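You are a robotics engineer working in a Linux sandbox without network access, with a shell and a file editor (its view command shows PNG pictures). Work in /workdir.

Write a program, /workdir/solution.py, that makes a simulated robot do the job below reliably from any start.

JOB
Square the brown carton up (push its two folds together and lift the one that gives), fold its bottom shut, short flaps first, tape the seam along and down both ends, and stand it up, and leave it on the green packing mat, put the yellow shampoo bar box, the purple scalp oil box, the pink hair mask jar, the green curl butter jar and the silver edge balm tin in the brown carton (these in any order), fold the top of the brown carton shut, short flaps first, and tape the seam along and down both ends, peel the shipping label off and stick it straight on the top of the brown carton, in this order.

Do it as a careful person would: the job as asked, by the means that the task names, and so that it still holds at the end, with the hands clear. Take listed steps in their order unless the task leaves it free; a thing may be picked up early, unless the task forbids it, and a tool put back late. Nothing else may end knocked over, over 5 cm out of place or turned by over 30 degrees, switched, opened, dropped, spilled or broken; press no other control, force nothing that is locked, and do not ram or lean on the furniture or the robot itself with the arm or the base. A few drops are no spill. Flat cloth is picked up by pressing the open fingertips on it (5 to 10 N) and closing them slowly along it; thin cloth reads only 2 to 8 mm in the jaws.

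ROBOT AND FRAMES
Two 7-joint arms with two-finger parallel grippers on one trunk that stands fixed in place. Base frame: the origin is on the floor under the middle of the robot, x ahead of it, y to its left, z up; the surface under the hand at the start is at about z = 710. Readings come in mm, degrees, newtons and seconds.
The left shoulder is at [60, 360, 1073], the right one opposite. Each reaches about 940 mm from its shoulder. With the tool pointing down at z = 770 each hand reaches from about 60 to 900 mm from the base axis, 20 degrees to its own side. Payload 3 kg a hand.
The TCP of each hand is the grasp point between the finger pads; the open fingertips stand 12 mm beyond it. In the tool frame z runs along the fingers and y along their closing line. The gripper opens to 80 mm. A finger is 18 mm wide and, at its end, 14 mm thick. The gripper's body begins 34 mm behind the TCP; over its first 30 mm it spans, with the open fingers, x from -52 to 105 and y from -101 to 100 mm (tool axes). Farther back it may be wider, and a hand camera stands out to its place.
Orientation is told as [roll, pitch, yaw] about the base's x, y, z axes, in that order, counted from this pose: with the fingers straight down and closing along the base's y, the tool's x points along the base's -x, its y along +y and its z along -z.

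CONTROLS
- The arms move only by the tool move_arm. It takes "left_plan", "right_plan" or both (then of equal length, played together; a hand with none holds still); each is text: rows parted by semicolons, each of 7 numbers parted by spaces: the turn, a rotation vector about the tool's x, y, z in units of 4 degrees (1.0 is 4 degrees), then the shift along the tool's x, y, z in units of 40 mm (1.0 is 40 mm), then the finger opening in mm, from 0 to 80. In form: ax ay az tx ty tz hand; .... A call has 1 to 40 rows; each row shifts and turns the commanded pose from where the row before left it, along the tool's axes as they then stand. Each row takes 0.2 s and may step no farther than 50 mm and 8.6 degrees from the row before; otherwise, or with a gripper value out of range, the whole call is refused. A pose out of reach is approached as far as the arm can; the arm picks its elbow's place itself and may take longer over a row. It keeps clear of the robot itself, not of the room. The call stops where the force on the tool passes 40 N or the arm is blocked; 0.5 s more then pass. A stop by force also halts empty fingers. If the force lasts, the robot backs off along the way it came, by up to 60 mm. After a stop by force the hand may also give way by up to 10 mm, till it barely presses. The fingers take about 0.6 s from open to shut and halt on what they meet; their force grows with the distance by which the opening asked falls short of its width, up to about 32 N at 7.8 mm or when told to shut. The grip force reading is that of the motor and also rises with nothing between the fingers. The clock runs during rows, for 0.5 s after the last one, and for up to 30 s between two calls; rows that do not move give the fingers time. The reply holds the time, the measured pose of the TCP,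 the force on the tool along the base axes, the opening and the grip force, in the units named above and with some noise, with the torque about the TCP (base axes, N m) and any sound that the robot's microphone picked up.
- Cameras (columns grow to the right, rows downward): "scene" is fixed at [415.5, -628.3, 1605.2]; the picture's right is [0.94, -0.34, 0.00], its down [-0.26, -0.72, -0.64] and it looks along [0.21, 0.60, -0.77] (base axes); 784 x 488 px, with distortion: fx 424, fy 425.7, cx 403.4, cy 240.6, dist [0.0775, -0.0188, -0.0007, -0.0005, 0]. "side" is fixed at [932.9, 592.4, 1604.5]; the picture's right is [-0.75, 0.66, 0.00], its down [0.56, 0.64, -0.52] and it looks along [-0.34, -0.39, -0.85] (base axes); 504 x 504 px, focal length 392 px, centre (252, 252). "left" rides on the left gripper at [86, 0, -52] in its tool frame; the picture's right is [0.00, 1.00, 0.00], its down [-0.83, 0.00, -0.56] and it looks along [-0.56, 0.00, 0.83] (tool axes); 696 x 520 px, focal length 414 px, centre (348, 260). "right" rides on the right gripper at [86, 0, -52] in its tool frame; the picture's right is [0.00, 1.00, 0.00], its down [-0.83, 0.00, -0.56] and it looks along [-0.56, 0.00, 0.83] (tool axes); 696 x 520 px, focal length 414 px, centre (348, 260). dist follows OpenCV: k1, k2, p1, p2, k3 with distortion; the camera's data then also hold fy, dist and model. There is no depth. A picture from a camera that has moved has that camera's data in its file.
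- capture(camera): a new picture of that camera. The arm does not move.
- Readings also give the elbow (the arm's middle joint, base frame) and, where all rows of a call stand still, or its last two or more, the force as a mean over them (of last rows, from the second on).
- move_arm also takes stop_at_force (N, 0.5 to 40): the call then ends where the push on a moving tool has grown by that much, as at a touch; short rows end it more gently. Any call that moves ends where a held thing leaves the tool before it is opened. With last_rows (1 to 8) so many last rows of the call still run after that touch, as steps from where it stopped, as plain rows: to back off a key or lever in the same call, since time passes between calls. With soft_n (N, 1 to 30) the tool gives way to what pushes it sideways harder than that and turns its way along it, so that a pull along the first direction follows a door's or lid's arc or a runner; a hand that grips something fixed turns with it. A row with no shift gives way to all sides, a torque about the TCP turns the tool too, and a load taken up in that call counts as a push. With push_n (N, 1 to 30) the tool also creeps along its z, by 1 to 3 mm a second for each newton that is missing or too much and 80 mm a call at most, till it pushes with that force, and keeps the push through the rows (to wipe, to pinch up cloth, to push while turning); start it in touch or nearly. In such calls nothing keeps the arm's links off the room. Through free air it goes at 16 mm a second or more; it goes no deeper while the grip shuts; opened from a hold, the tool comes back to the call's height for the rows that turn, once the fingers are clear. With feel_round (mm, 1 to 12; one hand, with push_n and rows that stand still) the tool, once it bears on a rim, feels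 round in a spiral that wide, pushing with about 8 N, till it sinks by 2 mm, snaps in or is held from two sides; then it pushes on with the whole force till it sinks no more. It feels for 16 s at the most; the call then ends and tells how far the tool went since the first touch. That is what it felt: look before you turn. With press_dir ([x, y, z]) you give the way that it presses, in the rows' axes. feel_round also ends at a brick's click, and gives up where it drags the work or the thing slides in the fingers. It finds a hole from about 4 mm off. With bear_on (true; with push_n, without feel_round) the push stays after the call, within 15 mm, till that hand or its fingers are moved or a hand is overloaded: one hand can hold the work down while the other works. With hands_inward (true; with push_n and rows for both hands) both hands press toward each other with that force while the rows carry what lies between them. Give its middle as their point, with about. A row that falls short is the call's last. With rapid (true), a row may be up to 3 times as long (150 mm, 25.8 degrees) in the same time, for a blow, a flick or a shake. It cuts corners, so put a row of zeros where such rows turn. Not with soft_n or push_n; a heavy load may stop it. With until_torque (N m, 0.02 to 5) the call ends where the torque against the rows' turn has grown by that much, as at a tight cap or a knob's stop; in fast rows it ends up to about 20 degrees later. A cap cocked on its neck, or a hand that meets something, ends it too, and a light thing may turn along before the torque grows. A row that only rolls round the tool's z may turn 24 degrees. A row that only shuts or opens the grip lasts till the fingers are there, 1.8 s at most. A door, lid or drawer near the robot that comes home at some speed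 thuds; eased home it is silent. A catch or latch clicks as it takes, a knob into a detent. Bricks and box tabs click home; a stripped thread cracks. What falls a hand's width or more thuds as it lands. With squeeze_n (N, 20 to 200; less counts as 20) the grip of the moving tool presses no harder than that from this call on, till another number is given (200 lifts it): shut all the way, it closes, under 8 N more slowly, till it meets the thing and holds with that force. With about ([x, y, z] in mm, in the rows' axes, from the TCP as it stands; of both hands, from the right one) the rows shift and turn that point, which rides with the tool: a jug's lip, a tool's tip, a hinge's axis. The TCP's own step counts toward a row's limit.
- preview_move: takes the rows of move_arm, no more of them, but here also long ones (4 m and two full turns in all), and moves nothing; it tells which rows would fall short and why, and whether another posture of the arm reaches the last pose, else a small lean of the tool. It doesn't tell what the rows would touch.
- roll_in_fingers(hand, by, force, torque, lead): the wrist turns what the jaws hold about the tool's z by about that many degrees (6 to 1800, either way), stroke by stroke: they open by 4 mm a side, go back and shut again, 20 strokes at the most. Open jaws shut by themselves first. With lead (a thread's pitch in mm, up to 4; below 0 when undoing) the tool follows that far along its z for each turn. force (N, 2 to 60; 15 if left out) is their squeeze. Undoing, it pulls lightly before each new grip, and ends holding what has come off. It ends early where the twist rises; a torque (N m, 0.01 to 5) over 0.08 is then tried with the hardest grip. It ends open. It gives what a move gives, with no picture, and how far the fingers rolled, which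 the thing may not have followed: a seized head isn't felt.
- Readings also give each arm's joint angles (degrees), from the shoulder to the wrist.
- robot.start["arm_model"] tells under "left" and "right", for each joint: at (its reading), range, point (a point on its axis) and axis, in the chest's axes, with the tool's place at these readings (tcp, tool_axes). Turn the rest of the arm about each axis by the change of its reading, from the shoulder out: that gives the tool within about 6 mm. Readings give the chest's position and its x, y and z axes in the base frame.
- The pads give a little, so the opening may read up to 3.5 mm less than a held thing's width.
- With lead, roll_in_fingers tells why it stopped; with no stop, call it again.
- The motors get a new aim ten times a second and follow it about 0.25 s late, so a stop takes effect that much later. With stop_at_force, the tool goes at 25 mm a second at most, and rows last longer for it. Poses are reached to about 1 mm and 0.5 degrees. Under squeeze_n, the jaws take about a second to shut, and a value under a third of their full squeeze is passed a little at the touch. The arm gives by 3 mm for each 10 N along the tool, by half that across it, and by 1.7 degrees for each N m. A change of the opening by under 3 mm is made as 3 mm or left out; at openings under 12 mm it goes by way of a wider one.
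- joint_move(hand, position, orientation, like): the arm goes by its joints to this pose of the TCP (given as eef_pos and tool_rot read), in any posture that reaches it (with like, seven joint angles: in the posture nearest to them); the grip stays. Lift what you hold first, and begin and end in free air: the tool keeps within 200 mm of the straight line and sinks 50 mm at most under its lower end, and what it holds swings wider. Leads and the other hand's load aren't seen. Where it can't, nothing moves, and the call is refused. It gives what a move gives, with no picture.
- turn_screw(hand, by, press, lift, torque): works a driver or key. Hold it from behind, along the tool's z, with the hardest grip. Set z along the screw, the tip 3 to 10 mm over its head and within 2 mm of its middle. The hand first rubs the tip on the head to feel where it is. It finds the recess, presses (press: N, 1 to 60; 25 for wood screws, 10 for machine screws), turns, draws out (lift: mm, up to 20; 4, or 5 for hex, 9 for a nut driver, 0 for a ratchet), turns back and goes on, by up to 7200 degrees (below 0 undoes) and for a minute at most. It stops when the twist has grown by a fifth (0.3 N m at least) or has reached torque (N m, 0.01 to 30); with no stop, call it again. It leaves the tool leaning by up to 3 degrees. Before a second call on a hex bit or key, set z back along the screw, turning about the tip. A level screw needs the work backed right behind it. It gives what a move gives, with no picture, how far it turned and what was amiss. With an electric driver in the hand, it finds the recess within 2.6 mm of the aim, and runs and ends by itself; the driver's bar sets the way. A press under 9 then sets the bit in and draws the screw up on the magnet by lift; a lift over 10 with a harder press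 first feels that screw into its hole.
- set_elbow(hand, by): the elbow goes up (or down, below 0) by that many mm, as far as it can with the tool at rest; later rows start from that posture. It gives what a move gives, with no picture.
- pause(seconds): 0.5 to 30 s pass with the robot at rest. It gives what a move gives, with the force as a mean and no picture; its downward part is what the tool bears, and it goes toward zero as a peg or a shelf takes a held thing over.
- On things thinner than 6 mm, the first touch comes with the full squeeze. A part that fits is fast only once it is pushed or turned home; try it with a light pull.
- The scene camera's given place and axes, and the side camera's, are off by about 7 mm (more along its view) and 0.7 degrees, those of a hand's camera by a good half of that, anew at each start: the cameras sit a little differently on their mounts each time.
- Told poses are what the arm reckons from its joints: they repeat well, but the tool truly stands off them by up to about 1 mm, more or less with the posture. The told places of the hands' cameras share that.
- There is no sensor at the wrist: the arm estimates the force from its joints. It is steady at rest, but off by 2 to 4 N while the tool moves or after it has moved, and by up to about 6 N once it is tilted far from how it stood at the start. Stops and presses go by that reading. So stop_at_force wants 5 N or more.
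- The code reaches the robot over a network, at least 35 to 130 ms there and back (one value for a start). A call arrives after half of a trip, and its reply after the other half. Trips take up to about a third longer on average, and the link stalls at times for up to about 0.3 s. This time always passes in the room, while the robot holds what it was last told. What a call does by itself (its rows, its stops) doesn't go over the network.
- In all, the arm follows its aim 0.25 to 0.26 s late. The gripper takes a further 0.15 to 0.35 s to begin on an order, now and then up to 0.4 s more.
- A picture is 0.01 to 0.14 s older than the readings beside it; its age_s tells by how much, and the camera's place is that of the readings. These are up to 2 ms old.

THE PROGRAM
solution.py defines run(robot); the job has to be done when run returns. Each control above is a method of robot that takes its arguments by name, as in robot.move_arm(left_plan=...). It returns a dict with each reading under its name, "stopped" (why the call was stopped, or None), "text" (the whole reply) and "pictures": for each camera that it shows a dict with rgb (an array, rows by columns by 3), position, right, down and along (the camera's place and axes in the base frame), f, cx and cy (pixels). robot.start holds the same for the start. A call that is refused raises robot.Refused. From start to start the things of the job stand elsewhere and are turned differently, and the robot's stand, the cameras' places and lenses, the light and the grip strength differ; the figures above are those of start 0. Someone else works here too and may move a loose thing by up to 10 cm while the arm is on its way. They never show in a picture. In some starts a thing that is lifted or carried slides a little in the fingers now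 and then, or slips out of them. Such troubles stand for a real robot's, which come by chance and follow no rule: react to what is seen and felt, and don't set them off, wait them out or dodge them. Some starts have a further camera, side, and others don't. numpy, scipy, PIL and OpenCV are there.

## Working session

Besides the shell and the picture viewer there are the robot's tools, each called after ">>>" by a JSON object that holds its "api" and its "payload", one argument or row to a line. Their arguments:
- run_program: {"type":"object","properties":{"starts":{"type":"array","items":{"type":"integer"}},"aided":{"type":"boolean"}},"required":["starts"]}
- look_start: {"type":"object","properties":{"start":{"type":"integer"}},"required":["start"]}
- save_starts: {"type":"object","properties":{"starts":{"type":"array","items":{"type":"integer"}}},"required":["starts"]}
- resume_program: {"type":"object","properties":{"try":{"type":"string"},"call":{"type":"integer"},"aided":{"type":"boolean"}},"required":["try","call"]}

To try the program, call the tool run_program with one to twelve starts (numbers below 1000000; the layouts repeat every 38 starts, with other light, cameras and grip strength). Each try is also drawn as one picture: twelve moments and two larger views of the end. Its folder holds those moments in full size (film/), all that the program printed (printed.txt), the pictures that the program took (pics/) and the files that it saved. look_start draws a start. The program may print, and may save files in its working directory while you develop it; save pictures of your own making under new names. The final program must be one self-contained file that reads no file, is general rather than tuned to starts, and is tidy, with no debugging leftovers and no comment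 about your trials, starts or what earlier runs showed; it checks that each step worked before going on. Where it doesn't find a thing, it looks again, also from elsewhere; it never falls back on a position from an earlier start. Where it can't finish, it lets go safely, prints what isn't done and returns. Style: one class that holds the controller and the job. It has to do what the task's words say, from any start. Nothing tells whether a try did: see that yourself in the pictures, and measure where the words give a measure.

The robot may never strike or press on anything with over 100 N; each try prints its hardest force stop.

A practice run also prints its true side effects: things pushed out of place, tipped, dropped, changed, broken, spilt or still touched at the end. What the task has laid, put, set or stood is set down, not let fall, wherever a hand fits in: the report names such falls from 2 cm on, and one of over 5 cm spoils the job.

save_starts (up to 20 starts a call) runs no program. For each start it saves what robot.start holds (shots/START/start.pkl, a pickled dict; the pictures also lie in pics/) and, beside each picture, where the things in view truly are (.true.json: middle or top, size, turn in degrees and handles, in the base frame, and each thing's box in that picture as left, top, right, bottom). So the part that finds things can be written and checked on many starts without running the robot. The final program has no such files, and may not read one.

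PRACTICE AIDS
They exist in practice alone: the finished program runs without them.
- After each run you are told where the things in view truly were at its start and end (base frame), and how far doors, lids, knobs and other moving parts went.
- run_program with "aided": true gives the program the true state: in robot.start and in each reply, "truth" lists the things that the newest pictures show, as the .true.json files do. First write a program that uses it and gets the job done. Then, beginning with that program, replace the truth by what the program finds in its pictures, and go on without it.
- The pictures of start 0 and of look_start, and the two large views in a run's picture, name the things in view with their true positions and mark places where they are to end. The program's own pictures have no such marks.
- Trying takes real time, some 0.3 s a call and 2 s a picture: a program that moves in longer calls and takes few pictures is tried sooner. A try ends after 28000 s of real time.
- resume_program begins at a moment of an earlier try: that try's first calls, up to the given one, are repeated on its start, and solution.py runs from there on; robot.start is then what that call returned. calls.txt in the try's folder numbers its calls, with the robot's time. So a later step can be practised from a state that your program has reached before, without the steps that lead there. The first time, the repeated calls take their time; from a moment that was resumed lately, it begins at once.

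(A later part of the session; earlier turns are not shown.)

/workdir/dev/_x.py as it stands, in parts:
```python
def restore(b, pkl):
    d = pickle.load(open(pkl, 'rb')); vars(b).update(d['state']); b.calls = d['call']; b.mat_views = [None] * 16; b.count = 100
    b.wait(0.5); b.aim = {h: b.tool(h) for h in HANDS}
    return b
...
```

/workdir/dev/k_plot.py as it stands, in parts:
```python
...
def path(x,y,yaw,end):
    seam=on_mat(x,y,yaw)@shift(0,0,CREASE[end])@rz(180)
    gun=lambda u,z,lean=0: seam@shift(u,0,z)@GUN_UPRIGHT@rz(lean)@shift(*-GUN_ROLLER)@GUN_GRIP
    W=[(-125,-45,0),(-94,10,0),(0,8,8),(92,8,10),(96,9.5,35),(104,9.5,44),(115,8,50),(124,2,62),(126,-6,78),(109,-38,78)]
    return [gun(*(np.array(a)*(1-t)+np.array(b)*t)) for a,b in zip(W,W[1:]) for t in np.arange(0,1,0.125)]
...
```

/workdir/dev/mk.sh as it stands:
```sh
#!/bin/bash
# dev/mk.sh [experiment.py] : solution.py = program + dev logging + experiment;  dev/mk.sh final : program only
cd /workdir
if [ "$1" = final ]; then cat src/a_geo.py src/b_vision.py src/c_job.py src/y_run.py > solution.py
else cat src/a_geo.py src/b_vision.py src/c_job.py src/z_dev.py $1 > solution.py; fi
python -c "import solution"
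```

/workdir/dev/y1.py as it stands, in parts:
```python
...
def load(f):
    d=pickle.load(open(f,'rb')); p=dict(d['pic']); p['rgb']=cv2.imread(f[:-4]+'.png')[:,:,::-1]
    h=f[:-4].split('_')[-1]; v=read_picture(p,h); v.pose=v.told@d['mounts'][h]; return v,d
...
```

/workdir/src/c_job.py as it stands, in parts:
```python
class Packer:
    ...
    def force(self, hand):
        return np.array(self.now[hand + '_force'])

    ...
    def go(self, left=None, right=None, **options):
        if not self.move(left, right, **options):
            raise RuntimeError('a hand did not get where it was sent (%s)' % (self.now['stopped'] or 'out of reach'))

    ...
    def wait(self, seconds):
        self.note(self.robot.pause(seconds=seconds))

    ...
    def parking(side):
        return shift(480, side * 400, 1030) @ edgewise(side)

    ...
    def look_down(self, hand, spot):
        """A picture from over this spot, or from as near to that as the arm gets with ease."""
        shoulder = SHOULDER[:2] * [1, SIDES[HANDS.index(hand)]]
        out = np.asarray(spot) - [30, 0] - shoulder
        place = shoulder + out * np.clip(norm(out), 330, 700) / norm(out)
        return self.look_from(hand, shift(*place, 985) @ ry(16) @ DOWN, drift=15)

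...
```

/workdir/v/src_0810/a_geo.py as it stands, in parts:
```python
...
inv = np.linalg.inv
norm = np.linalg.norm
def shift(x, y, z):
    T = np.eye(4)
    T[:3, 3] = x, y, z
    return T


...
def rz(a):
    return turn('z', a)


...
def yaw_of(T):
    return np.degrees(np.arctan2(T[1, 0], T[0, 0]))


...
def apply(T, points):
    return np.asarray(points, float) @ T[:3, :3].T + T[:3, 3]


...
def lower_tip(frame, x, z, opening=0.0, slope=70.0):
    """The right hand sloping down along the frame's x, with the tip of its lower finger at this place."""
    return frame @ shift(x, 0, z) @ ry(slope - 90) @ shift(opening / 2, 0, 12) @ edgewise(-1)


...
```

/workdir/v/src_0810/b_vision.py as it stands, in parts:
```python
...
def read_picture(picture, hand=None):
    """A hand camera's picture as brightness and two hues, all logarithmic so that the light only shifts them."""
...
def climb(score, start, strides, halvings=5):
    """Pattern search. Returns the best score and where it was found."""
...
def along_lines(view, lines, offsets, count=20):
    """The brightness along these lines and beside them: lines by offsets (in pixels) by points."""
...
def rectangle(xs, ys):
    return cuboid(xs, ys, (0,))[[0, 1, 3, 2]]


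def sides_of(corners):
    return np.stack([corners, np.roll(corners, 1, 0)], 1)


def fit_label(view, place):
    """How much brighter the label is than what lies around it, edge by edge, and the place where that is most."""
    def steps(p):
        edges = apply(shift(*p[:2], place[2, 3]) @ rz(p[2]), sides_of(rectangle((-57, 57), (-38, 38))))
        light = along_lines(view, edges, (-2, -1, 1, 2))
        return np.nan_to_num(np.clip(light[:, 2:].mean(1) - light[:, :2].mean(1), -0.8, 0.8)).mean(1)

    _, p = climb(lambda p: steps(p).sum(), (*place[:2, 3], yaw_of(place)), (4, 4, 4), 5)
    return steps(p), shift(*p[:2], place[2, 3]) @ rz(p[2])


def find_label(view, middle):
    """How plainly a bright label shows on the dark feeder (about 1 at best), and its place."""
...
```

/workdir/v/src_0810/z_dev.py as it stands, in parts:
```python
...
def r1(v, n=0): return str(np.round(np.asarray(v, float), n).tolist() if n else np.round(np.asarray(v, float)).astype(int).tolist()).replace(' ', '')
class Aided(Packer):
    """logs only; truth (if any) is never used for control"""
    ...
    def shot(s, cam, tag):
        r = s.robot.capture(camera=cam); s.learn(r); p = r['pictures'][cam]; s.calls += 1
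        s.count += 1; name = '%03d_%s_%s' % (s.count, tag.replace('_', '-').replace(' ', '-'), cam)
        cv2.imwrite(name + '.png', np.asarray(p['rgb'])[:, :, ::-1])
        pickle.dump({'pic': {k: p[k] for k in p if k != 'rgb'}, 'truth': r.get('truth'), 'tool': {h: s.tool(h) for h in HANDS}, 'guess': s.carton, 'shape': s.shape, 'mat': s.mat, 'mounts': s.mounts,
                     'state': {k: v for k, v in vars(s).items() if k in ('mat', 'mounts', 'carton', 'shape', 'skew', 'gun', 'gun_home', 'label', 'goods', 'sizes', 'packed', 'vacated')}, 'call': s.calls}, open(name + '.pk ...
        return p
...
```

```bash
cd /workdir && grep -n "peel_label\|stick_label\|bear_down" runs/084_start147/log.txt | tail -32 | cut -c1-230; echo; grep -n "peel_label\|stick_label" runs/084_start148/log.txt | head -24 | cut -c1-230
```

```text
429: 884 #453 bear_down:742      [648,-8,831] F[0,0,14] M0.32 o79.1 | [442,-18,1000] F[-3,3,2] M-0.23 o21.9 C[615,-102,764] y180 t90 btf=90 ftf=90 ltf=90 lw=87 rtf=90 G[481,-21,974] t88 
430: 886 #454 bear_down:742      [648,-8,831] F[-1,0,16] M0.3 o79.1 | [442,-18,1000] F[-3,3,2] M-0.23 o21.9 C[615,-102,764] y180 t90 btf=90 ftf=90 ltf=90 lw=88 rtf=90 G[481,-21,974] t88 
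458: 952 #486 peel_label:1536    [479,401,1030] F[3,-4,0] M-0.07 o7.8 | [460,-381,911] F[0,3,0] M-0.08 o79.9 C[615,-102,764] y180 t90 fbf=90 ftf=90 rbf=90 rtf=90 rw=88 
459: 954 #487 peel_label:1537    [479,401,1030] F[2,-3,0] M-0.04 o7.8 | [458,-381,831] F[1,2,1] M0.11 o79.9 C[615,-102,764] y180 t90 fbf=90 ftf=90 rbf=90 rtf=90 rw=88 
460: 958 #488 peel_label:1538    [479,401,1030] F[2,-2,1] M-0.13 o7.8 | [494,-394,831] F[0,4,0] M-0.13 o79.9 C[615,-102,764] y180 t90 fbf=90 ftf=90 rbf=90 rtf=90 rw=88 LAB[508,-400,823] y-111 t1 
461: 960 #489 peel_label:1540    [479,401,1030] F[1,-2,1] M-0.14 o7.8 | [485,-391,828] F[1,2,0] M-0.02 o59.9 C[615,-102,764] y180 t90 fbf=90 ftf=90 rbf=90 rtf=90 rw=88 LAB[508,-400,823] y-111 t7 
462: 961 #490 peel_label:1540    [479,401,1030] F[1,-2,1] M-0.13 o7.8 | [476,-388,825] F[0,2,0] M-0.18 o40.0 C[615,-102,764] y180 t90 fbf=90 ftf=90 rbf=90 rtf=90 rw=88 LAB[500,-398,807] y-112 t40 
463: 962 #491 peel_label:1540    [479,401,1030] F[1,-2,1] M-0.12 o7.8 | [467,-385,821] F[0,2,0] M0.05 o30.5 C[615,-102,764] y180 t90 fbf=90 ftf=90 rbf=90 rtf=90 rw=88 LAB[486,-392,806] y-112 t76 
464: 964 #492 peel_label:1540    [479,401,1030] F[2,-2,1] M-0.12 o7.8 | [459,-382,817] F[0,2,3] M0.21 o30.8 C[615,-102,764] y180 t90 fbf=90 ftf=90 rbf=90 rtf=90 rw=88 LAB[479,-389,804] y-112 t76 
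465: 969 #493 peel_label:1541    [479,401,1030] F[2,-3,2] M-0.02 o7.8 | [489,-393,967] F[0,1,0] M-0.08 o31.6 C[615,-102,764] y180 t90 fbf=90 ftf=90 ltf=90 rtf=90 rw=88 LAB[490,-393,935] y-112 t84 
466: 973 #494 stick_label:1551   [479,401,1030] F[2,-2,0] M0.04 o7.8 | [608,-57,924] F[0,3,-1] M-0.05 o31.9 C[615,-102,764] y180 t90 btf=90 ftf=90 ltf=90 lw=88 rtf=90 rw=88 LAB[627,-57,903] y-90 t56 
467: 978 #495 stick_label:1552   [479,401,1030] F[3,-2,0] M0.1 o7.8 | [574,-57,846] F[0,2,3] M0.02 o32.1 C[615,-102,764] y180 t90 btf=90 fbf=90 ftf=90 ltf=90 rbf=90 rtf=90 rw=88 LAB[601,-57,837] y-90 t56 
468: 982 #496 stick_label:1554   [653,-48,838] F[1,-2,1] M-0.17 o7.8 | [574,-57,846] F[0,2,3] M-0.07 o32.1 C[615,-102,764] y180 t90 btf=90 ftf=90 lbf=90 ltf=90 lw=88 rtf=90 rw=88 LAB[601,-57,837] y-90 t54 
469: 984 #497 bear_down:736      [654,-48,834] F[0,-1,6] M-0.08 o8.4 | [574,-57,846] F[0,2,3] M0.0 o32.1 C[615,-102,764] y180 t90 btf=90 ftf=90 lbf=90 ltf=90 lw=88 rtf=90 rw=88 LAB[601,-57,837] y-90 t53 
470: 986 #498 bear_down:742      [654,-48,833] F[-1,0,8] M-0.07 o8.4 | [574,-57,846] F[0,2,3] M0.01 o32.1 C[615,-102,764] y180 t90 btf=90 ftf=90 lbf=90 ltf=90 lw=88 rtf=90 rw=88 LAB[601,-57,837] y-90 t53 
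471: 987 #499 bear_down:742      [654,-48,833] F[0,-3,9] M-0.01 o8.1 | [574,-57,846] F[4,2,1] M0.02 o32.4 C[615,-102,764] y180 t90 btf=90 ftf=90 lbf=90 ltf=90 lw=88 rtf=90 rw=88 LAB[601,-57,837] y-91 t53 
472: 989 #500 stick_label:1556   [654,-48,833] F[0,-3,9] M-0.02 o8.1 | [579,-57,851] F[1,2,-2] M-0.17 o32.4 C[615,-102,764] y180 t90 btf=90 ftf=90 lbf=90 ltf=90 lw=88 rtf=90 rw=88 LAB[604,-56,839] y-91 t62 
473: 991 #501 stick_label:1557   [654,-48,832] F[0,-1,8] M-0.19 o7.8 | [540,-56,853] F[0,2,-2] M-0.05 o32.4 C[614,-102,764] y180 t90 btf=90 ftf=90 lbf=90 ltf=90 lw=88 rtf=90 rw=88 LAB[567,-56,841] y-91 t51 
474: 994 #502 stick_label:1558   [654,-48,832] F[-2,0,8] M-0.16 o7.8 | [540,-256,1022] F[0,4,0] M0.12 o32.4 C[614,-102,764] y180 t90 btf=90 fbf=90 ftf=90 lbf=90 ltf=90 lw=88 rtf=90 LAB[563,-256,1005] y-91 t47 
475: 995 #503 stick_label:1560   [613,-48,837] F[0,0,1] M0.03 o7.8 | [539,-256,1022] F[0,3,0] M0.0 o32.4 C[614,-102,764] y180 t90 btf=90 fbf=90 ftf=90 ltf=90 lw=88 rtf=90 LAB[563,-256,1004] y-91 t47 
476: 997 #504 bear_down:736      [614,-47,832] F[0,-2,2] M-0.09 o8.1 | [539,-256,1022] F[0,3,0] M-0.01 o32.4 C[614,-102,764] y180 t90 btf=90 fbf=90 ftf=90 ltf=90 lw=88 rtf=90 LAB[563,-256,1004] y-91 t47 
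477: 998 #505 bear_down:742      [614,-47,832] F[-2,0,8] M-0.05 o8.1 | [539,-256,1022] F[0,2,0] M0.01 o32.4 C[614,-102,764] y180 t90 btf=90 fbf=90 ftf=90 ltf=90 lw=88 rtf=90 LAB[562,-256,1004] y-91 t47 
478:1000 #506 stick_label:1560   [575,-47,837] F[2,-1,2] M0.14 o7.8 | [539,-256,1022] F[1,3,0] M0.06 o32.4 C[614,-102,764] y180 t90 btf=90 ftf=90 ltf=90 rbf=90 rtf=90 rw=88 LAB[563,-256,1004] y-91 t47 
479:1002 #507 bear_down:736      [575,-47,832] F[-1,-2,5] M0.0 o7.8 | [539,-256,1022] F[1,3,0] M0.06 o32.4 C[614,-102,764] y180 t90 btf=90 ftf=90 ltf=90 rbf=90 rtf=90 rw=88 LAB[563,-256,1004] y-91 t47 
480:1003 #508 bear_down:742      [575,-47,831] F[-2,-1,8] M0.04 o7.8 | [539,-256,1022] F[1,3,0] M0.06 o32.4 C[614,-102,764] y180 t90 btf=90 ftf=90 ltf=90 rbf=90 rtf=90 rw=88 LAB[563,-256,1004] y-90 t47 
481:1004 #509 bear_down:742      [575,-47,831] F[-3,-1,10] M0.01 o7.8 | [539,-256,1022] F[1,3,0] M0.06 o32.4 C[614,-102,764] y180 t90 btf=90 ftf=90 ltf=90 rbf=90 rtf=90 rw=88 LAB[562,-256,1004] y-91 t47 
482:1006 #510 stick_label:1562   [613,103,992] F[1,-3,0] M0.06 o7.8 | [540,-256,1022] F[0,3,0] M-0.19 o32.4 C[614,-102,764] y180 t90 btf=90 ftf=90 ltf=90 lw=88 rtf=90 rw=88 LAB[563,-256,1004] y-91 t47 
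489:UNDONE stick_label
518:TROUBLE the label is nowhere to be seen [('stick_label', 1550), ('peel_label', 1534), ('see_label', 942)]
527:UNDONE stick_label
558:TROUBLE the label is nowhere to be seen [('stick_label', 1550), ('peel_label', 1534), ('see_label', 942)]
567:UNDONE stick_label

374: 799 #401 peel_label:1536    [480,398,1031] F[-1,0,0] M-0.07 o7.3 | [433,-414,910] F[-1,-2,0] M0.21 o79.9 C[613,-100,764] y-179 t90 fbf=90 ftf=90 rbf=90 rtf=90 rw=87 
375: 801 #402 peel_label:1537    [480,398,1031] F[-1,0,0] M-0.12 o7.3 | [434,-414,830] F[-1,-2,0] M0.2 o79.9 C[613,-100,764] y-179 t90 fbf=90 ftf=90 rbf=90 rtf=90 rw=87 
376: 805 #403 peel_label:1538    [480,398,1031] F[-1,0,-1] M-0.17 o7.3 | [471,-406,831] F[-1,-1,-2] M-0.07 o79.9 C[613,-100,764] y-179 t90 fbf=90 ftf=90 rbf=90 rtf=90 rw=87 
377: 806 #404 peel_label:1540    [480,398,1031] F[-1,0,0] M-0.16 o7.3 | [462,-407,827] F[0,0,1] M0.22 o59.8 C[613,-100,764] y-179 t90 fbf=90 ftf=90 rbf=90 rtf=90 rw=87 
378: 808 #405 peel_label:1540    [480,398,1031] F[-1,0,0] M-0.15 o7.3 | [453,-409,823] F[-1,0,0] M0.07 o39.8 C[613,-100,764] y-179 t90 fbf=90 ftf=90 rbf=90 rtf=90 rw=87 
379: 809 #406 peel_label:1540    [480,398,1031] F[-1,0,0] M-0.14 o7.3 | [444,-411,820] F[0,-1,-1] M0.02 o19.8 C[613,-100,764] y-179 t90 fbf=90 ftf=90 rbf=90 rtf=90 rw=87 
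380: 810 #407 peel_label:1540    [480,398,1031] F[-2,0,0] M-0.19 o7.3 | [434,-413,816] F[-1,-1,-1] M-0.09 o0.0 C[613,-100,764] y-179 t90 fbf=90 ftf=90 rbf=90 rtf=90 rw=87 
381: 814 #408 peel_label:1541    [480,398,1031] F[-2,0,-1] M-0.17 o7.3 | [463,-408,966] F[0,-2,-1] M0.23 o0.0 C[613,-100,764] y-179 t90 ftf=90 rtf=90 rw=87 
382: 819 #409 stick_label:1551   [480,398,1031] F[-2,0,0] M-0.05 o7.3 | [603,-54,925] F[-2,-1,-2] M-0.03 o0.0 C[613,-100,764] y-179 t90 btf=90 ftf=90 ltf=90 lw=87 rtf=90 rw=87 
383: 823 #410 stick_label:1552   [480,398,1031] F[-1,0,0] M0.03 o7.3 | [568,-54,846] F[-1,-2,1] M0.0 o0.0 C[613,-100,764] y-179 t90 btf=90 fbf=90 ftf=90 ltf=90 rbf=90 rtf=90 rw=87 
384: 828 #411 stick_label:1554   [647,-47,835] F[-1,-2,0] M-0.24 o7.3 | [569,-54,846] F[-2,-2,0] M0.05 o0.0 C[613,-100,764] y-179 t90 btf=90 ftf=90 lbf=90 ltf=90 lw=87 rtf=90 rw=87 
386: 832 #413 stick_label:1556   [647,-47,831] F[-2,-2,7] M-0.15 o7.0 | [575,-55,852] F[-4,-2,-2] M-0.14 o16.1 C[614,-100,764] y-179 t90 btf=90 ftf=90 lbf=90 ltf=90 lw=87 rtf=90 rw=87 
387: 834 #414 stick_label:1557   [647,-47,831] F[-2,-2,7] M-0.15 o7.0 | [535,-55,853] F[-2,0,-2] M0.04 o16.1 C[614,-100,764] y-179 t90 btf=90 ftf=90 lbf=90 ltf=90 lw=87 rtf=90 rw=87 
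388: 836 #415 stick_label:1558   [647,-47,831] F[-2,-2,7] M-0.14 o7.3 | [537,-256,1022] F[-1,-1,-3] M-0.04 o16.1 C[614,-100,764] y-179 t90 btf=90 fbf=90 ftf=90 lbf=90 ltf=90 lw=87 rtf=90 
389: 837 #416 stick_label:1560   [606,-48,834] F[-1,-2,1] M-0.17 o7.3 | [537,-255,1022] F[-1,-1,-3] M-0.09 o16.1 C[614,-100,764] y-179 t90 btf=90 fbf=90 ftf=90 ltf=90 rtf=90 rw=87 
392: 842 #419 stick_label:1560   [569,-48,835] F[-1,-2,0] M-0.2 o7.3 | [537,-255,1022] F[-1,-2,-2] M0.04 o16.1 C[614,-100,764] y-179 t90 btf=90 ftf=90 ltf=90 rbf=90 rtf=90 rw=87 
394: 845 #421 stick_label:1562   [608,102,991] F[-1,-3,-1] M-0.16 o7.3 | [537,-255,1022] F[-1,-1,-2] M-0.08 o16.1 C[614,-100,764] y-179 t90 btf=90 ftf=90 ltf=90 lw=87 rtf=90 rw=87 
402:UNDONE stick_label
405: 867 #433 peel_label:1536    [480,399,1031] F[0,0,-1] M-0.16 o8.8 | [444,-412,909] F[0,0,1] M0.0 o80.1 C[614,-100,764] y-179 t90 fbf=90 ftf=90 rbf=90 rtf=90 rw=87 
406: 869 #434 peel_label:1537    [480,399,1031] F[-1,0,0] M-0.23 o8.8 | [444,-412,829] F[0,-2,0] M0.07 o80.1 C[614,-100,764] y-179 t90 fbf=90 ftf=90 rbf=90 rtf=90 rw=87 
407: 873 #435 peel_label:1538    [480,398,1031] F[-1,-1,-1] M-0.19 o8.8 | [482,-404,830] F[-3,-2,-1] M-0.25 o80.1 C[614,-100,764] y-179 t90 fbf=90 ftf=90 rbf=90 rtf=90 rw=87 LAB[487,-402,803] y-78 t0 
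408: 874 #436 peel_label:1540    [480,398,1031] F[-1,-1,0] M-0.19 o8.8 | [472,-405,826] F[-1,-3,-1] M-0.1 o60.1 C[614,-100,764] y-179 t90 fbf=90 ftf=90 rbf=90 rtf=90 rw=87 LAB[487,-402,803] y-78 t0 
409: 876 #437 peel_label:1540    [480,398,1031] F[-1,-1,0] M-0.19 o8.8 | [463,-408,822] F[0,-1,-2] M0.27 o40.0 C[614,-100,764] y-179 t90 fbf=90 ftf=90 rbf=90 rtf=90 rw=87 LAB[483,-403,807] y-78 t28 
410: 877 #438 peel_label:1540    [480,398,1031] F[-1,-1,0] M-0.16 o8.8 | [454,-410,819] F[1,-2,0] M0.43 o20.0 C[614,-100,764] y-179 t90 fbf=90 ftf=90 rbf=90 rtf=90 rw=87 LAB[483,-403,807] y-78 t28 
```

```bash
cd /workdir && grep "SEEK.*label" runs/084_*/log.txt | cut -c6-120; grep "SEEK.*label" runs/082_*/log.txt | cut -c6-120; grep -h "peel_label:1538" runs/084_*/log.txt | sed 's/.*| //' | sed 's/C\[.*LAB/LAB/' | cut -c1-100; awk '$1>=474 && $1<=482' runs/084_start134/log.txt | cut -c1-200; grep -h " load:1484" runs/084_*/log.txt | awk '{print $4}' | tr -d '[]' | awk -F, '{printf "%s ", $3} NR%5==0 {print ""}'
```

```text
084_start131/log.txt:SEEK 8 label 2 [500,-435,785] -14 tilt 0 () err [-1.2,1.3]
084_start131/log.txt:SEEK 82 label 1 [502,-437,785] -14 tilt 0 () err [0.5,-0.5]
084_start132/log.txt:SEEK 7 label 2 [736,-402,785] -15 tilt 0 () err [0.9,-2.4]
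084_start132/log.txt:SEEK 83 label 1 [736,-401,785] -15 tilt 0 () err [0.6,-0.7]
084_start134/log.txt:SEEK 8 label 2 [563,-365,785] 0 tilt 0 () err [2.0,-0.5]
084_start134/log.txt:SEEK 84 label 1 [560,-363,785] -0 tilt 0 () err [-0.6,0.6]
084_start137/log.txt:SEEK 8 label 2 [573,-304,785] -8 tilt 0 () err [-0.6,3.0]
084_start137/log.txt:SEEK 85 label 1 [574,-306,785] -8 tilt 0 () err [0.4,0.9]
084_start140/log.txt:SEEK 7 label 2 [576,-348,785] 4 tilt 0 () err [1.0,-0.2]
084_start140/log.txt:SEEK 87 label 1 [576,-350,785] 3 tilt 0 () err [0.5,-2.1]
084_start142/log.txt:SEEK 7 label 2 [484,-400,785] -4 tilt 0 () err [5.5,4.3]
084_start142/log.txt:SEEK 70 label 1 [480,-403,785] -4 tilt 0 () err [0.8,1.3]
084_start146/log.txt:SEEK 7 label 1 [671,-474,785] 1 tilt 0 () err [2.2,-0.1]
084_start146/log.txt:SEEK 82 label 1 [670,-474,785] 1 tilt 0 () err [0.6,0.0]
084_start147/log.txt:SEEK 7 label 2 [493,-394,785] -21 tilt 0 () err [2.1,-1.0]
084_start147/log.txt:SEEK 82 label 1 [491,-394,785] -21 tilt 0 () err [-0.4,-0.9]
084_start148/log.txt:SEEK 8 label 2 [477,-408,785] 12 tilt 0 () err [0.6,-3.7]
084_start148/log.txt:SEEK 77 label 1 [467,-407,785] 12 tilt 0 () err [-9.1,-2.7]
084_start148/log.txt:SEEK 81 label 1 [476,-405,785] 12 tilt 0 () err [0.1,-0.6]
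084_start149/log.txt:SEEK 6 label 1 [694,-454,785] 5 tilt 0 () err [1.4,0.3]
084_start149/log.txt:SEEK 73 label 1 [694,-452,785] 5 tilt 0 () err [1.2,1.8]
084_start150/log.txt:SEEK 7 label 1 [634,-351,785] 9 tilt 0 () err [-1.0,0.2]
084_start150/log.txt:SEEK 72 label 1 [637,-350,785] 9 tilt 0 () err [1.9,0.7]
084_start151/log.txt:SEEK 6 label 1 [671,-442,785] -3 tilt 0 () err [0.0,2.0]
084_start151/log.txt:SEEK 76 label 1 [671,-444,785] -3 tilt 0 () err [0.2,-0.2]
082_start131/log.txt:SEEK 8 label 2 [500,-435,785] -14 tilt 0 () err [-1.5,1.3]
082_start132/log.txt:SEEK 7 label 2 [736,-402,785] -15 tilt 0 () err [1.0,-2.4]
082_start133/log.txt:SEEK 6 label 1 [626,-428,785] 1 tilt 0 () err [2.5,3.8]
082_start133/log.txt:SEEK 73 label 1 [625,-432,785] 1 tilt 0 () err [0.9,-0.2]
082_start134/log.txt:SEEK 8 label 2 [563,-364,785] 0 tilt 0 () err [2.1,-0.4]
082_start134/log.txt:SEEK 77 label 1 [560,-364,785] 0 tilt 0 () err [-0.5,0.3]
082_start136/log.txt:SEEK 7 label 2 [546,-451,785] 16 tilt 0 () err [1.4,-2.1]
082_start136/log.txt:SEEK 73 label 1 [545,-451,785] 16 tilt 0 () err [0.4,-1.6]
082_start137/log.txt:SEEK 8 label 2 [573,-304,785] -8 tilt 0 () err [-0.9,3.1]
082_start138/log.txt:SEEK 7 label 2 [566,-453,785] 12 tilt 0 () err [0.9,2.9]
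082_start138/log.txt:SEEK 80 label 1 [567,-456,785] 12 tilt 0 () err [1.6,-0.4]
082_start139/log.txt:SEEK 6 label 1 [607,-439,785] -4 tilt 0 () err [-0.2,1.1]
082_start139/log.txt:SEEK 79 label 1 [608,-439,785] -4 tilt 0 () err [0.6,0.7]
082_start140/log.txt:SEEK 7 label 2 [576,-348,785] 4 tilt 0 () err [0.6,-0.1]
082_start142/log.txt:SEEK 7 label 2 [484,-400,785] -4 tilt 0 () err [5.2,4.3]
082_start143/log.txt:SEEK 6 label 1 [614,-444,785] -0 tilt 0 () err [2.4,-3.8]
082_start143/log.txt:SEEK 71 label 1 [612,-440,785] -1 tilt 0 () err [0.2,-0.5]
082_start145/log.txt:SEEK 6 label 1 [696,-393,785] -16 tilt 0 () err [4.5,2.2]
082_start145/log.txt:SEEK 74 label 1 [694,-394,785] -16 tilt 0 () err [2.2,1.2]
[506,-438,830] F[1,-1,0] M-0.09 o80.0 LAB[512,-439,803] y-104 t0 
[739,-401,829] F[-2,0,-2] M-0.3 o80.0 LAB[745,-403,803] y-105 t0 
[565,-364,831] F[-1,0,0] M-0.02 o79.9 LAB[572,-364,803] y-90 t0 
[579,-308,831] F[0,-1,1] M0.23 o79.9 LAB[585,-309,803] y-99 t0 
[579,-349,830] F[-2,-2,0] M-0.14 o79.8 LAB[586,-347,803] y-87 t0 
[484,-405,830] F[-1,1,0] M-0.15 o80.0 LAB[490,-405,803] y-94 t0 
[672,-475,831] F[2,-1,-1] M0.22 o80.0 LAB[680,-474,803] y-89 t0 
[494,-394,831] F[0,4,0] M-0.13 o79.9 LAB[508,-400,823] y-111 t1 
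[471,-406,831] F[-1,-1,-2] M-0.07 o79.9 C[613,-100,764] y-179 t90 fbf=90 ftf=90 rbf=90 rtf=90 rw=87 
[482,-404,830] F[-3,-2,-1] M-0.25 o80.1 LAB[487,-402,803] y-78 t0 
[698,-452,828] F[0,-2,1] M0.16 o80.0 LAB[704,-453,803] y-85 t0 
[640,-350,830] F[-3,-2,2] M-0.12 o80.1 LAB[646,-349,803] y-81 t0 
[676,-445,831] F[0,2,-2] M-0.45 o80.0 LAB[682,-445,803] y-93 t0 
 474 #246 load:1484          [655,102,814] F[-3,-2,6] M-0.27 o49.5 | [613,-188,1031] F[-1,1,-1] M0.16 o80.1 C[572,31,766] y88 t90 bbf=90 btf=-12 ftf=-13 rbf=90 rtf=-89 rw=88 stopped in row 2 (left han
 476 #247 load:1484          [656,102,815] F[-2,-1,2] M-0.14 o49.5 | [613,-189,1031] F[-2,0,-1] M0.08 o80.1 C[571,32,764] y88 t90 bbf=90 btf=-12 ftf=-13 rbf=90 rtf=-87 rw=88 stopped in row 3 (left han
 478 #248 load:1487          [656,102,815] F[-1,0,-2] M-0.12 o57.4 | [613,-188,1031] F[-2,0,-2] M0.09 o80.1 C[571,34,764] y88 t90 bbf=90 btf=-12 ftf=-13 rbf=90 rtf=-82 rw=88 
 481 #249 load:1489          [654,104,969] F[0,-1,-2] M-0.16 o57.4 | [613,-188,1031] F[-1,0,-1] M0.17 o80.1 C[571,34,764] y88 t90 btf=-12 ftf=-13 ltf=-81 rbf=90 rtf=-82 rw=88 
 482 #250 step_back:820      [654,104,989] F[-1,-1,-2] M-0.12 o57.4 | [613,-188,1031] F[-1,0,0] M0.19 o80.1 C[571,34,764] y88 t90 btf=-12 ftf=-13 ltf=-81 rbf=90 rtf=-82 rw=88 
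768 767 761 795 800 
767 768 762 792 796 
768 814 815 762 796 
792 768 768 762 792 
794 769 769 763 793 
793 767 767 760 791 
794 769 768 763 792 
794 768 768 763 794 
792 769 767 763 795 
793 769 770 762 795 
794 768 768 762 793 
795 767 767 764 792 
792 
```

```bash
cd /workdir && cat dev/res.py; ls runs/084_start147/*.pkl | sed -n 78,84p; sed -n 482,490p runs/084_start147/calls.txt | cut -c1-200; ls runs/084_start148/07[6-9]* runs/084_start148/08[0-2]*; ls dev; cat dev/x3.py 2>/dev/null | head -40
```

```text
def restore(b, pkl):
    d = pickle.load(open(pkl, 'rb')); vars(b).update(d['state']); b.calls = d['call']; b.mat_views = [None] * 16; b.count = 100
    b.wait(0.5); b.aim = {h: b.tool(h) for h in HANDS}
    return b
runs/084_start147/078_seam-is-taped_right.pkl
runs/084_start147/079_seam-is-taped_right.pkl
runs/084_start147/080_seek_right.pkl
runs/084_start147/081_seek_right.pkl
runs/084_start147/082_seek_right.pkl
runs/084_start147/083_see-carton_left.pkl
runs/084_start147/084_see-carton_right.pkl
482 944.5 s move_arm
483 944.6 s capture
484 948.5 s move_arm
485 948.7 s capture
486 952.0 s move_arm
487 954.1 s move_arm
488 958.2 s move_arm
489 959.6 s move_arm
490 961.1 s move_arm
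runs/084_start148/076_seek_right.pkl
runs/084_start148/076_seek_right.png
runs/084_start148/077_seek_right.pkl
runs/084_start148/077_seek_right.png
runs/084_start148/078_see-carton_left.pkl
runs/084_start148/078_see-carton_left.png
runs/084_start148/079_see-carton_right.pkl
runs/084_start148/079_see-carton_right.png
runs/084_start148/080_label-is-on_right.pkl
runs/084_start148/080_label-is-on_right.png
runs/084_start148/081_seek_right.pkl
runs/084_start148/081_seek_right.png
runs/084_start148/082_see-carton_left.pkl
runs/084_start148/082_see-carton_left.png
_x.py
aik.py
base0.py
chk.py
dbg.py
ds.py
e1.py
e10.py
e11.py
e12.py
e13.py
e14.py
e15.py
e16.py
e17.py
e18.py
e19.py
e2.py
e20.py
e21.py
e22.py
e23.py
e24.py
e25.py
e26.py
e27.py
e28.py
e29.py
e3.py
e30.py
e31.py
e32.py
e33.py
e34.py
e35.py
e36.py
e37.py
e38.py
e39.py
e4.py
e40.py
e41.py
e42.py
e43.py
e44.py
e45.py
e46.py
e47.py
e48.py
e49.py
e5.py
e50.py
e51.py
e52.py
e6.py
e7.py
e8.py
e9.py
f1.py
f2.py
k_carry.py
k_lab.py
k_lab2.py
k_plot.py
k_tape.py
k_tape2.py
k_tape3.py
kin.py
lg.sh
lib.py
mk.sh
mock.py
mont.py
motion.py
ortho.py
pickstat.py
res.py
sum.sh
t1.py
t2.py
t3.py
t4.py
t5.py
tb.sh
tp.py
tr.py
v1.py
v2.py
v3.py
w1.py
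w2.py
w3.py
w4.py
w5.py
w6.py
w7.py
w8.py
x1.py
x2.py
x3.py
x4.py
y1.py
y2.py
y3.py
y4.py
y5.py
y6.py
y7.py
y8.py

def run(robot):
    b = Aided(robot)
    b.survey(); b.step_back()
    try:
        b.peel_label()
    except RuntimeError as e:
        print('TROUBLE', e)
    print('q', b.now['right_joint angles'])
    b.shot('right', 'peeled')
    top = on_mat(630, -20) @ shift(-3, -33, CREASE['top'] + 2)
    b.go(right=[lower_tip(top, -5, 150, 0, 50)], step=25)
    b.shot('right', 'carried'); b.shot('scene', 'carried')
    t = b.known['shipping label']
    print('rel', r1(np.array(t['centre']) - b.tool('right')[:3, 3]), t['yaw'], t['tilt'], b.opening('right'))
```

```bash
cd /workdir && cat dev/y1.py | head -30; cat dev/mont.py; python dev/mont.py v/m.png 2 0.8 0 runs/084_start148/077_*.png runs/084_start148/081_*.png
```

```text
import sys,glob,pickle; sys.path.insert(0,'/workdir')
from solution import *
def load(f):
    d=pickle.load(open(f,'rb')); p=dict(d['pic']); p['rgb']=cv2.imread(f[:-4]+'.png')[:,:,::-1]
    h=f[:-4].split('_')[-1]; v=read_picture(p,h); v.pose=v.told@d['mounts'][h]; return v,d
def true(d):
    T={t['name']:t for t in d['truth']}; c=T['brown carton']
    w=[t['now'] for n,t in T.items() if 'now' in t and n.endswith(('left wall','right wall'))]
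    return c,T,w
if __name__=='__main__':
    v,d=load('/workdir/runs/078_start127/021_see-carton_right.pkl')
    for t in d['truth']:
        if 'carton' in t['name']: print({k:t[k] for k in t if k!='box'})
import sys
from PIL import Image, ImageDraw
# usage: mont.py out cols scale rot files...
out,cols,scale,rot=sys.argv[1],int(sys.argv[2]),float(sys.argv[3]),int(sys.argv[4])
ims=[]
for f in sys.argv[5:]:
    im=Image.open(f).convert('RGB')
    if rot: im=im.rotate(rot,expand=True)
    im=im.resize((int(im.width*scale),int(im.height*scale)),Image.LANCZOS)
    ImageDraw.Draw(im).text((4,4),f.split('/')[-1],fill=(0,255,255))
    ims.append(im)
w=max(i.width for i in ims);h=max(i.height for i in ims)
W=Image.new('RGB',(w*cols,h*((len(ims)+cols-1)//cols)))
for i,im in enumerate(ims): W.paste(im,((i%cols)*w,(i//cols)*h))
W.save(out)
```

View /workdir/v/m.png

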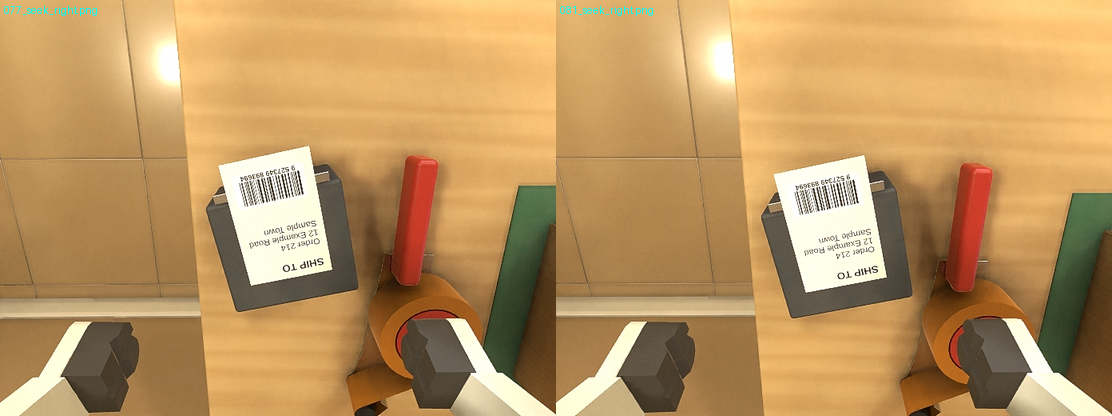

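```bash
cd /workdir && cat > dev/z1.py <<'E'
import sys; sys.path.insert(0,'/workdir/dev')
from y1 import *
for f in ['runs/084_start148/077_seek_right.pkl','runs/084_start148/081_seek_right.pkl']:
    v,d=load(f); T={t['name']:t for t in d['truth']}; t=T['shipping label']
    s,p=find_label(v,np.array(t['centre'][:2]))
    print(s,p[:2,3],yaw_of(p),t['centre'],t['yaw'])
    for dx in range(-12,13,2):
        q=shift(*t['centre'][:2],785)@rz(t['yaw']+90)@shift(dx,0,0)
        edges = apply(q, sides_of(rectangle((-57, 57), (-38, 38))))
        light = along_lines(v, edges, (-2, -1, 1, 2))
        print(dx,np.round(np.nan_to_num(np.clip(light[:, 2:].mean(1) - light[:, :2].mean(1), -0.8, 0.8)).mean(1),2))
E
python dev/z1.py
```

```text
0.8128061890602112 [ 476.25 -404.75] 12.125000000000002 [476.0, -404.0, 785.0] -78.0
-12 [ 0.33 -0.01  0.66  0.07]
-10 [ 0.34 -0.02  0.69  0.02]
-8 [ 0.35 -0.02  0.7  -0.04]
-6 [ 0.36 -0.02  0.72 -0.14]
-4 [ 0.38 -0.01  0.74 -0.01]
-2 [0.37 0.16 0.73 0.08]
0 [0.39 0.32 0.76 0.77]
2 [0.38 0.01 0.74 0.49]
4 [ 0.39  0.    0.77 -0.  ]
6 [ 0.4  -0.    0.76 -0.  ]
8 [ 0.4   0.    0.77 -0.  ]
10 [0.41 0.   0.78 0.  ]
12 [ 0.39 -0.16  0.73  0.  ]
0.8068516850471497 [ 476.125 -404.625] 12.0 [476.0, -404.0, 785.0] -78.0
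-12 [ 0.37 -0.02  0.67  0.07]
-10 [ 0.39 -0.02  0.69  0.01]
-8 [ 0.4  -0.02  0.71 -0.04]
-6 [ 0.41 -0.01  0.73 -0.13]
-4 [ 0.42 -0.01  0.75 -0.01]
-2 [0.42 0.18 0.74 0.09]
0 [0.43 0.31 0.76 0.78]
2 [0.43 0.01 0.75 0.49]
4 [0.45 0.   0.77 0.  ]
6 [ 0.44  0.    0.77 -0.  ]
8 [ 0.46  0.    0.78 -0.  ]
10 [0.46 0.   0.78 0.  ]
12 [ 0.43 -0.16  0.73 -0.  ]
```

```bash
cd /workdir && python - <<'E'
s=open('src/b_vision.py').read()
old="""    _, p = climb(lambda p: steps(p).sum(), (*place[:2, 3], yaw_of(place)), (4, 4, 4), 5)
"""
new="""    starts = [(*apply(place, [x, y, 0])[:2], yaw_of(place)) for x in range(-16, 17, 2) for y in range(-9, 10, 3)]
    _, p = climb(lambda p: steps(p).sum(), max(starts, key=lambda p: steps(p).sum()), (4, 4, 4), 5)
"""
assert old in s
open('src/b_vision.py','w').write(s.replace(old,new))
E
dev/mk.sh; cat > dev/z2.py <<'E'
import sys; sys.path.insert(0,'/workdir/dev')
from y1 import *
import time
rng=np.random.default_rng(0); errs=[]
for f in sorted(glob.glob('runs/08[24]_*/0[6-9]*_seek_right.pkl')):
    v,d=load(f); T={t['name']:t for t in d['truth']}; t=T.get('shipping label')
    if not t or abs(t['centre'][2]-785)>1 or norm(np.array(d['tool']['right'][:2,3])-t['centre'][:2])>70: continue
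    for k in range(3):
        t0=time.time(); s,p=find_label(v,np.array(t['centre'][:2])+rng.uniform(-10,10,2))
        e=p[:2,3]-t['centre'][:2]; errs.append(norm(e))
        if norm(e)>3: print(f,s,e,time.time()-t0)
print(len(errs),np.percentile(errs,[50,90,100]),time.time()-t0)
E
python dev/z2.py
```

```text
60 [0.89029163 2.13819976 2.61068049] 0.5346927642822266
```

```bash
cd /workdir && cat > dev/z3.py <<'E'

def run(robot):
    b = restore(Aided(robot), '/workdir/runs/084_start147/082_seek_right.pkl')
    from types import SimpleNamespace
    v = read_picture(b.shot('right', 'lab'), 'right'); v.pose = v.told @ b.mounts['right']
    b.label = find_label(v, b.label[:2, 3])[1]
    print(r1(b.label[:3, 3], 1), yaw_of(b.label))
    L = b.label
    scoop = (-68, -21), (-52, -21), (-52, -12), (-49.5, -1), (-43, 10), (-36, 17), (-30, 20)
    b.go(b.parking(1), lower_tip(L, -68, 100, 80), jaws={'left': 8, 'right': 80})
    b.go(right=lower_tip(L, -68, 20, 80), step=25)
    for x, z in scoop:
        b.go(right=lower_tip(L, x, z, 80), step=8)
        t = b.known['shipping label']
        print(x, z, r1(apply(inv(L), t['centre'])), t['tilt'], t['size'], r1(b.force('right')))
        b.shot('scene', 's'); b.shot('right', 's')
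E
cat dev/res.py dev/z3.py > dev/_x.py; dev/mk.sh dev/_x.py; grep -n "capture" runs/084_start147/calls.txt | sed -n 80,83p
```

```text
481:481 942.7 s capture
483:483 944.6 s capture
485:485 948.7 s capture
512:512 1010.1 s capture
```

```bash
cd /workdir && cat > dev/z4.py <<'E'

def run(robot):
    b = restore(Aided(robot), '/workdir/runs/084_start147/082_seek_right.pkl')
    b.shot('scene', 's'); b.shot('right', 's')
    print(b.known['shipping label'])
    b.wait(2); print(b.known['shipping label'])
E
cat dev/res.py dev/z4.py > dev/_x.py; dev/mk.sh dev/_x.py
```

```text
(no output)
```

>>> {"api": "resume_program", "payload": {
  "try": "084_start147",
  "call": 488,
  "aided": true
}}

```text
start 147: the program ran to its end; ended at 962 s after 4 calls; force stops 0; side effects: pk label is still touched; picture: runs/085_start147/film.png
truly, at the start (base frame, mm): brown carton middle [477.0, 106.0, 714.0], turned -6.0 degrees; green packing mat top [610.0, 55.0, 712.0], turned -90.0 degrees; yellow shampoo bar box middle [570.0, 358.0, 725.0], turned -139.0 degrees; brown carton inside top [473.0, 62.0, 790.0], turned -6.0 degrees; purple scalp oil box middle [697.0, 382.0, 727.0], turned -116.0 degrees; pink hair mask jar middle [443.0, 322.0, 731.0], turned -14.0 degrees; green curl butter jar middle [605.0, 497.0, 731.0], turned 114.0 degrees; silver edge balm tin middle [510.0, 449.0, 724.0], turned 84.0 degrees; shipping label middle [491.0, -393.0, 785.0], turned -111.0 degrees; brown carton back bottom flap middle [618.0, 3.0, 723.0], turned to 0.0 degrees (shut 90.0, open 0.0); brown carton right bottom flap middle [648.0, 4.0, 716.0], turned to -0.0 degrees (shut 90.0, open 0.0); brown carton back wall middle [626.0, 92.0, 723.0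], turned to 178.0 degrees (shut 90.0, open 0.0); carton leaflet middle [881.0, 84.0, 843.0], turned -89.0 degrees; brown carton right top flap middle [664.0, 174.0, 716.0], turned to -0.0 degrees (shut 90.0, open 0.0); brown carton back top flap middle [635.0, 180.0, 723.0], turned to 0.0 degrees (shut 90.0, open 0.0); brown carton left top flap middle [455.0, 194.0, 720.0], turned to 0.0 degrees (shut 90.0, open 0.0)
truly, at the end (base frame, mm): brown carton middle [615.0, -102.0, 764.0], turned 180.0 degrees; green packing mat top [610.0, 55.0, 712.0], turned -90.0 degrees; yellow shampoo bar box middle [545.0, -17.0, 734.0], turned -89.0 degrees; purple scalp oil box middle [621.0, -17.0, 774.0], turned -92.0 degrees; pink hair mask jar middle [617.0, -18.0, 736.0], turned 77.0 degrees; green curl butter jar middle [551.0, -18.0, 770.0], turned -156.0 degrees; silver edge balm tin middle [676.0, -17.0, 733.0], turned 173.0 degrees; shipping label middle [509.0, -401.0, 823.0], turned -111.0 degrees; label feeder middle [515.0, -403.0, 747.0], turned -111.0 degrees; red tape gun middle [695.0, -236.0, 739.0], turned 0.0 degrees; brown carton front top flap middle [615.0, -64.0, 815.0], turned to 90.2 degrees (shut 90.0, open 0.0); brown carton front bottom flap middle [615.0, -64.0, 714.0], turned to 90.0 degrees (shut 90.0, open 0.0); brown carton right top flap middle [543.0, -23.0, 811.0], turned to 90.0 degrees (shut 90.0, open 0.0); brown carton right wall middle [505.0, -24.0, 764.0], turned to 87.5 degrees (shut 90.0, open 0.0); brown carton left top flap middle [681.0, -27.0, 811.0], turned to 90.0 degrees (shut 90.0, open 0.0); brown carton back top flap middle [609.0, 14.0, 815.0], turned to 90.3 degrees (shut 90.0, open 0.0)
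truly, parts that move: brown carton back bottom flap turns from 90 (shut) to 0 (open) degrees: 0 at the start, -2.3 to 90.3 on the way, 90 at the end; brown carton right bottom flap turns from 90 (shut) to 0 (open) degrees: -0 at the start, -0.1 to 155.2 on the way, 89.7 at the end; brown carton back wall turns from 90 (shut) to 0 (open) degrees: 178 at the start, 45 to 178 on the way, 92.5 at the end; brown carton right top flap turns from 90 (shut) to 0 (open) degrees: -0 at the start, -142 to 104.5 on the way, 90 at the end; brown carton back top flap turns from 90 (shut) to 0 (open) degrees: 0 at the start, -34.1 to 90.3 on the way, 90.3 at the end; brown carton left top flap turns from 90 (shut) to 0 (open) degrees: 0 at the start, -142.3 to 129.7 on the way, 90 at the end; brown carton front top flap turns from 90 (shut) to 0 (open) degrees: 0 at the start, -33.9 to 90.7 on the way, 90.2 at the end; brown carton left wall turns from 90 (shut) to 0 (open) degrees: 2 at the start, 2 to 135 on the way, 87.5 at the end
{'name': 'shipping label', 'centre': [509.0, -401.0, 823.0], 'size': [76.0, 114.0, 0.0], 'yaw': -111.0, 'tilt': 1, 'foot_top_z': [816.0, 830.0]}
{'name': 'shipping label', 'centre': [509.0, -401.0, 823.0], 'size': [76.0, 114.0, 0.0], 'yaw': -111.0, 'tilt': 1, 'foot_top_z': [816.0, 830.0]}
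```

```bash
cd /workdir && ls runs/085_start147/*.png; python - <<'E'
from PIL import Image
a=Image.open('/workdir/runs/085_start147/101_s_scene.png'); b=Image.open('/workdir/runs/085_start147/102_s_right.png')
W=Image.new('RGB',(696+640,520)); W.paste(b,(0,0)); W.paste(a.crop((330,300,490,430)).resize((640,520),Image.LANCZOS),(696,0)); W.save('/workdir/v/m.png')
E
```

```text
runs/085_start147/101_s_scene.png
runs/085_start147/102_s_right.png
runs/085_start147/film.png
```

View /workdir/v/m.png

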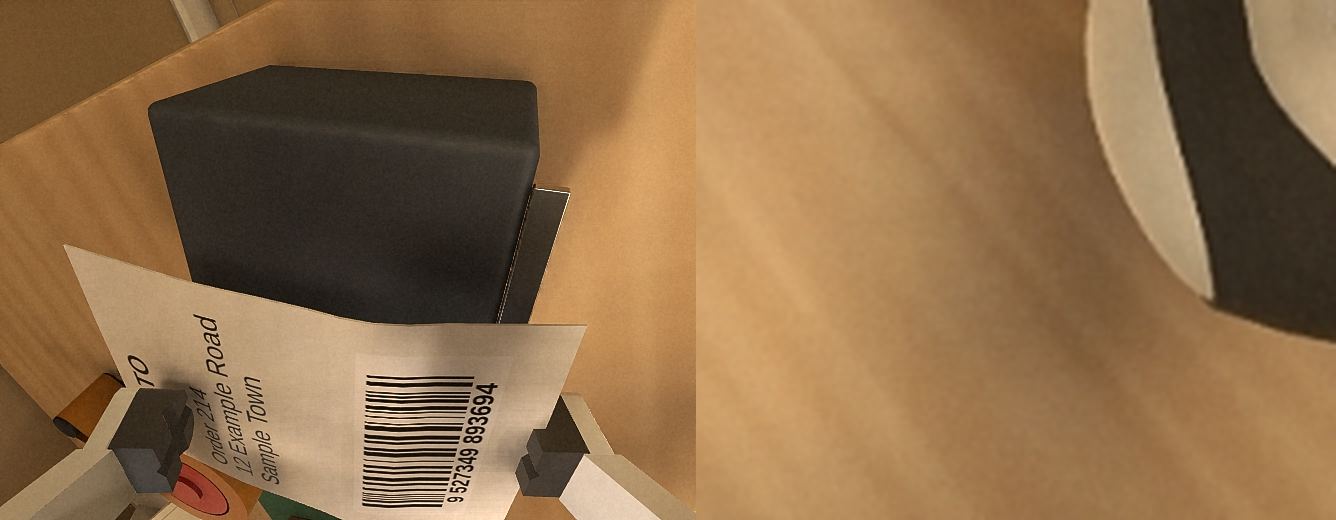

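```bash
cd /workdir && cat > dev/z5.py <<'E'

def run(robot):
    b = Aided(robot)
    b.go(b.parking(1))
    t = b.known.get('shipping label')
    if t is None:
        b.look_down('right', (600, -400)); t = b.known['shipping label']
    b.look_down('right', t['centre'][:2]); t = b.known['shipping label']
    L = shift(*t['centre']) @ rz(t['yaw'] + 90)
    b.go(right=lower_tip(L, -68, 100, 80), jaws={'right': 80})
    b.go(right=lower_tip(L, -68, 20, 80), step=25)
    def rel():
        t = b.known['shipping label']
        return r1(apply(inv(L), t['centre'])[::2]) + 't%d' % t['tilt']
    out = []
    for dx in (-3, -2, -1, 0, 1, 2, 3, 4, 5):
        way = [(-68, -21), (-52, -21), (-52, -12), (-49.5, -1)]
        b.go(right=[lower_tip(L, x + dx, z, 80) for x, z in way], step=8)
        a = rel()
        b.go(right=[lower_tip(L, x + dx, z, 80) for x, z in [(-54, -12), (-58, -21), (-68, -21)]], step=8)
        out.append('%d:%s>%s' % (dx, a, rel()))
        if norm(apply(inv(L), b.known['shipping label']['centre'])) > 5: break
    print(' '.join(out))
E
dev/mk.sh dev/z5.py
```

```text
(no output)
```

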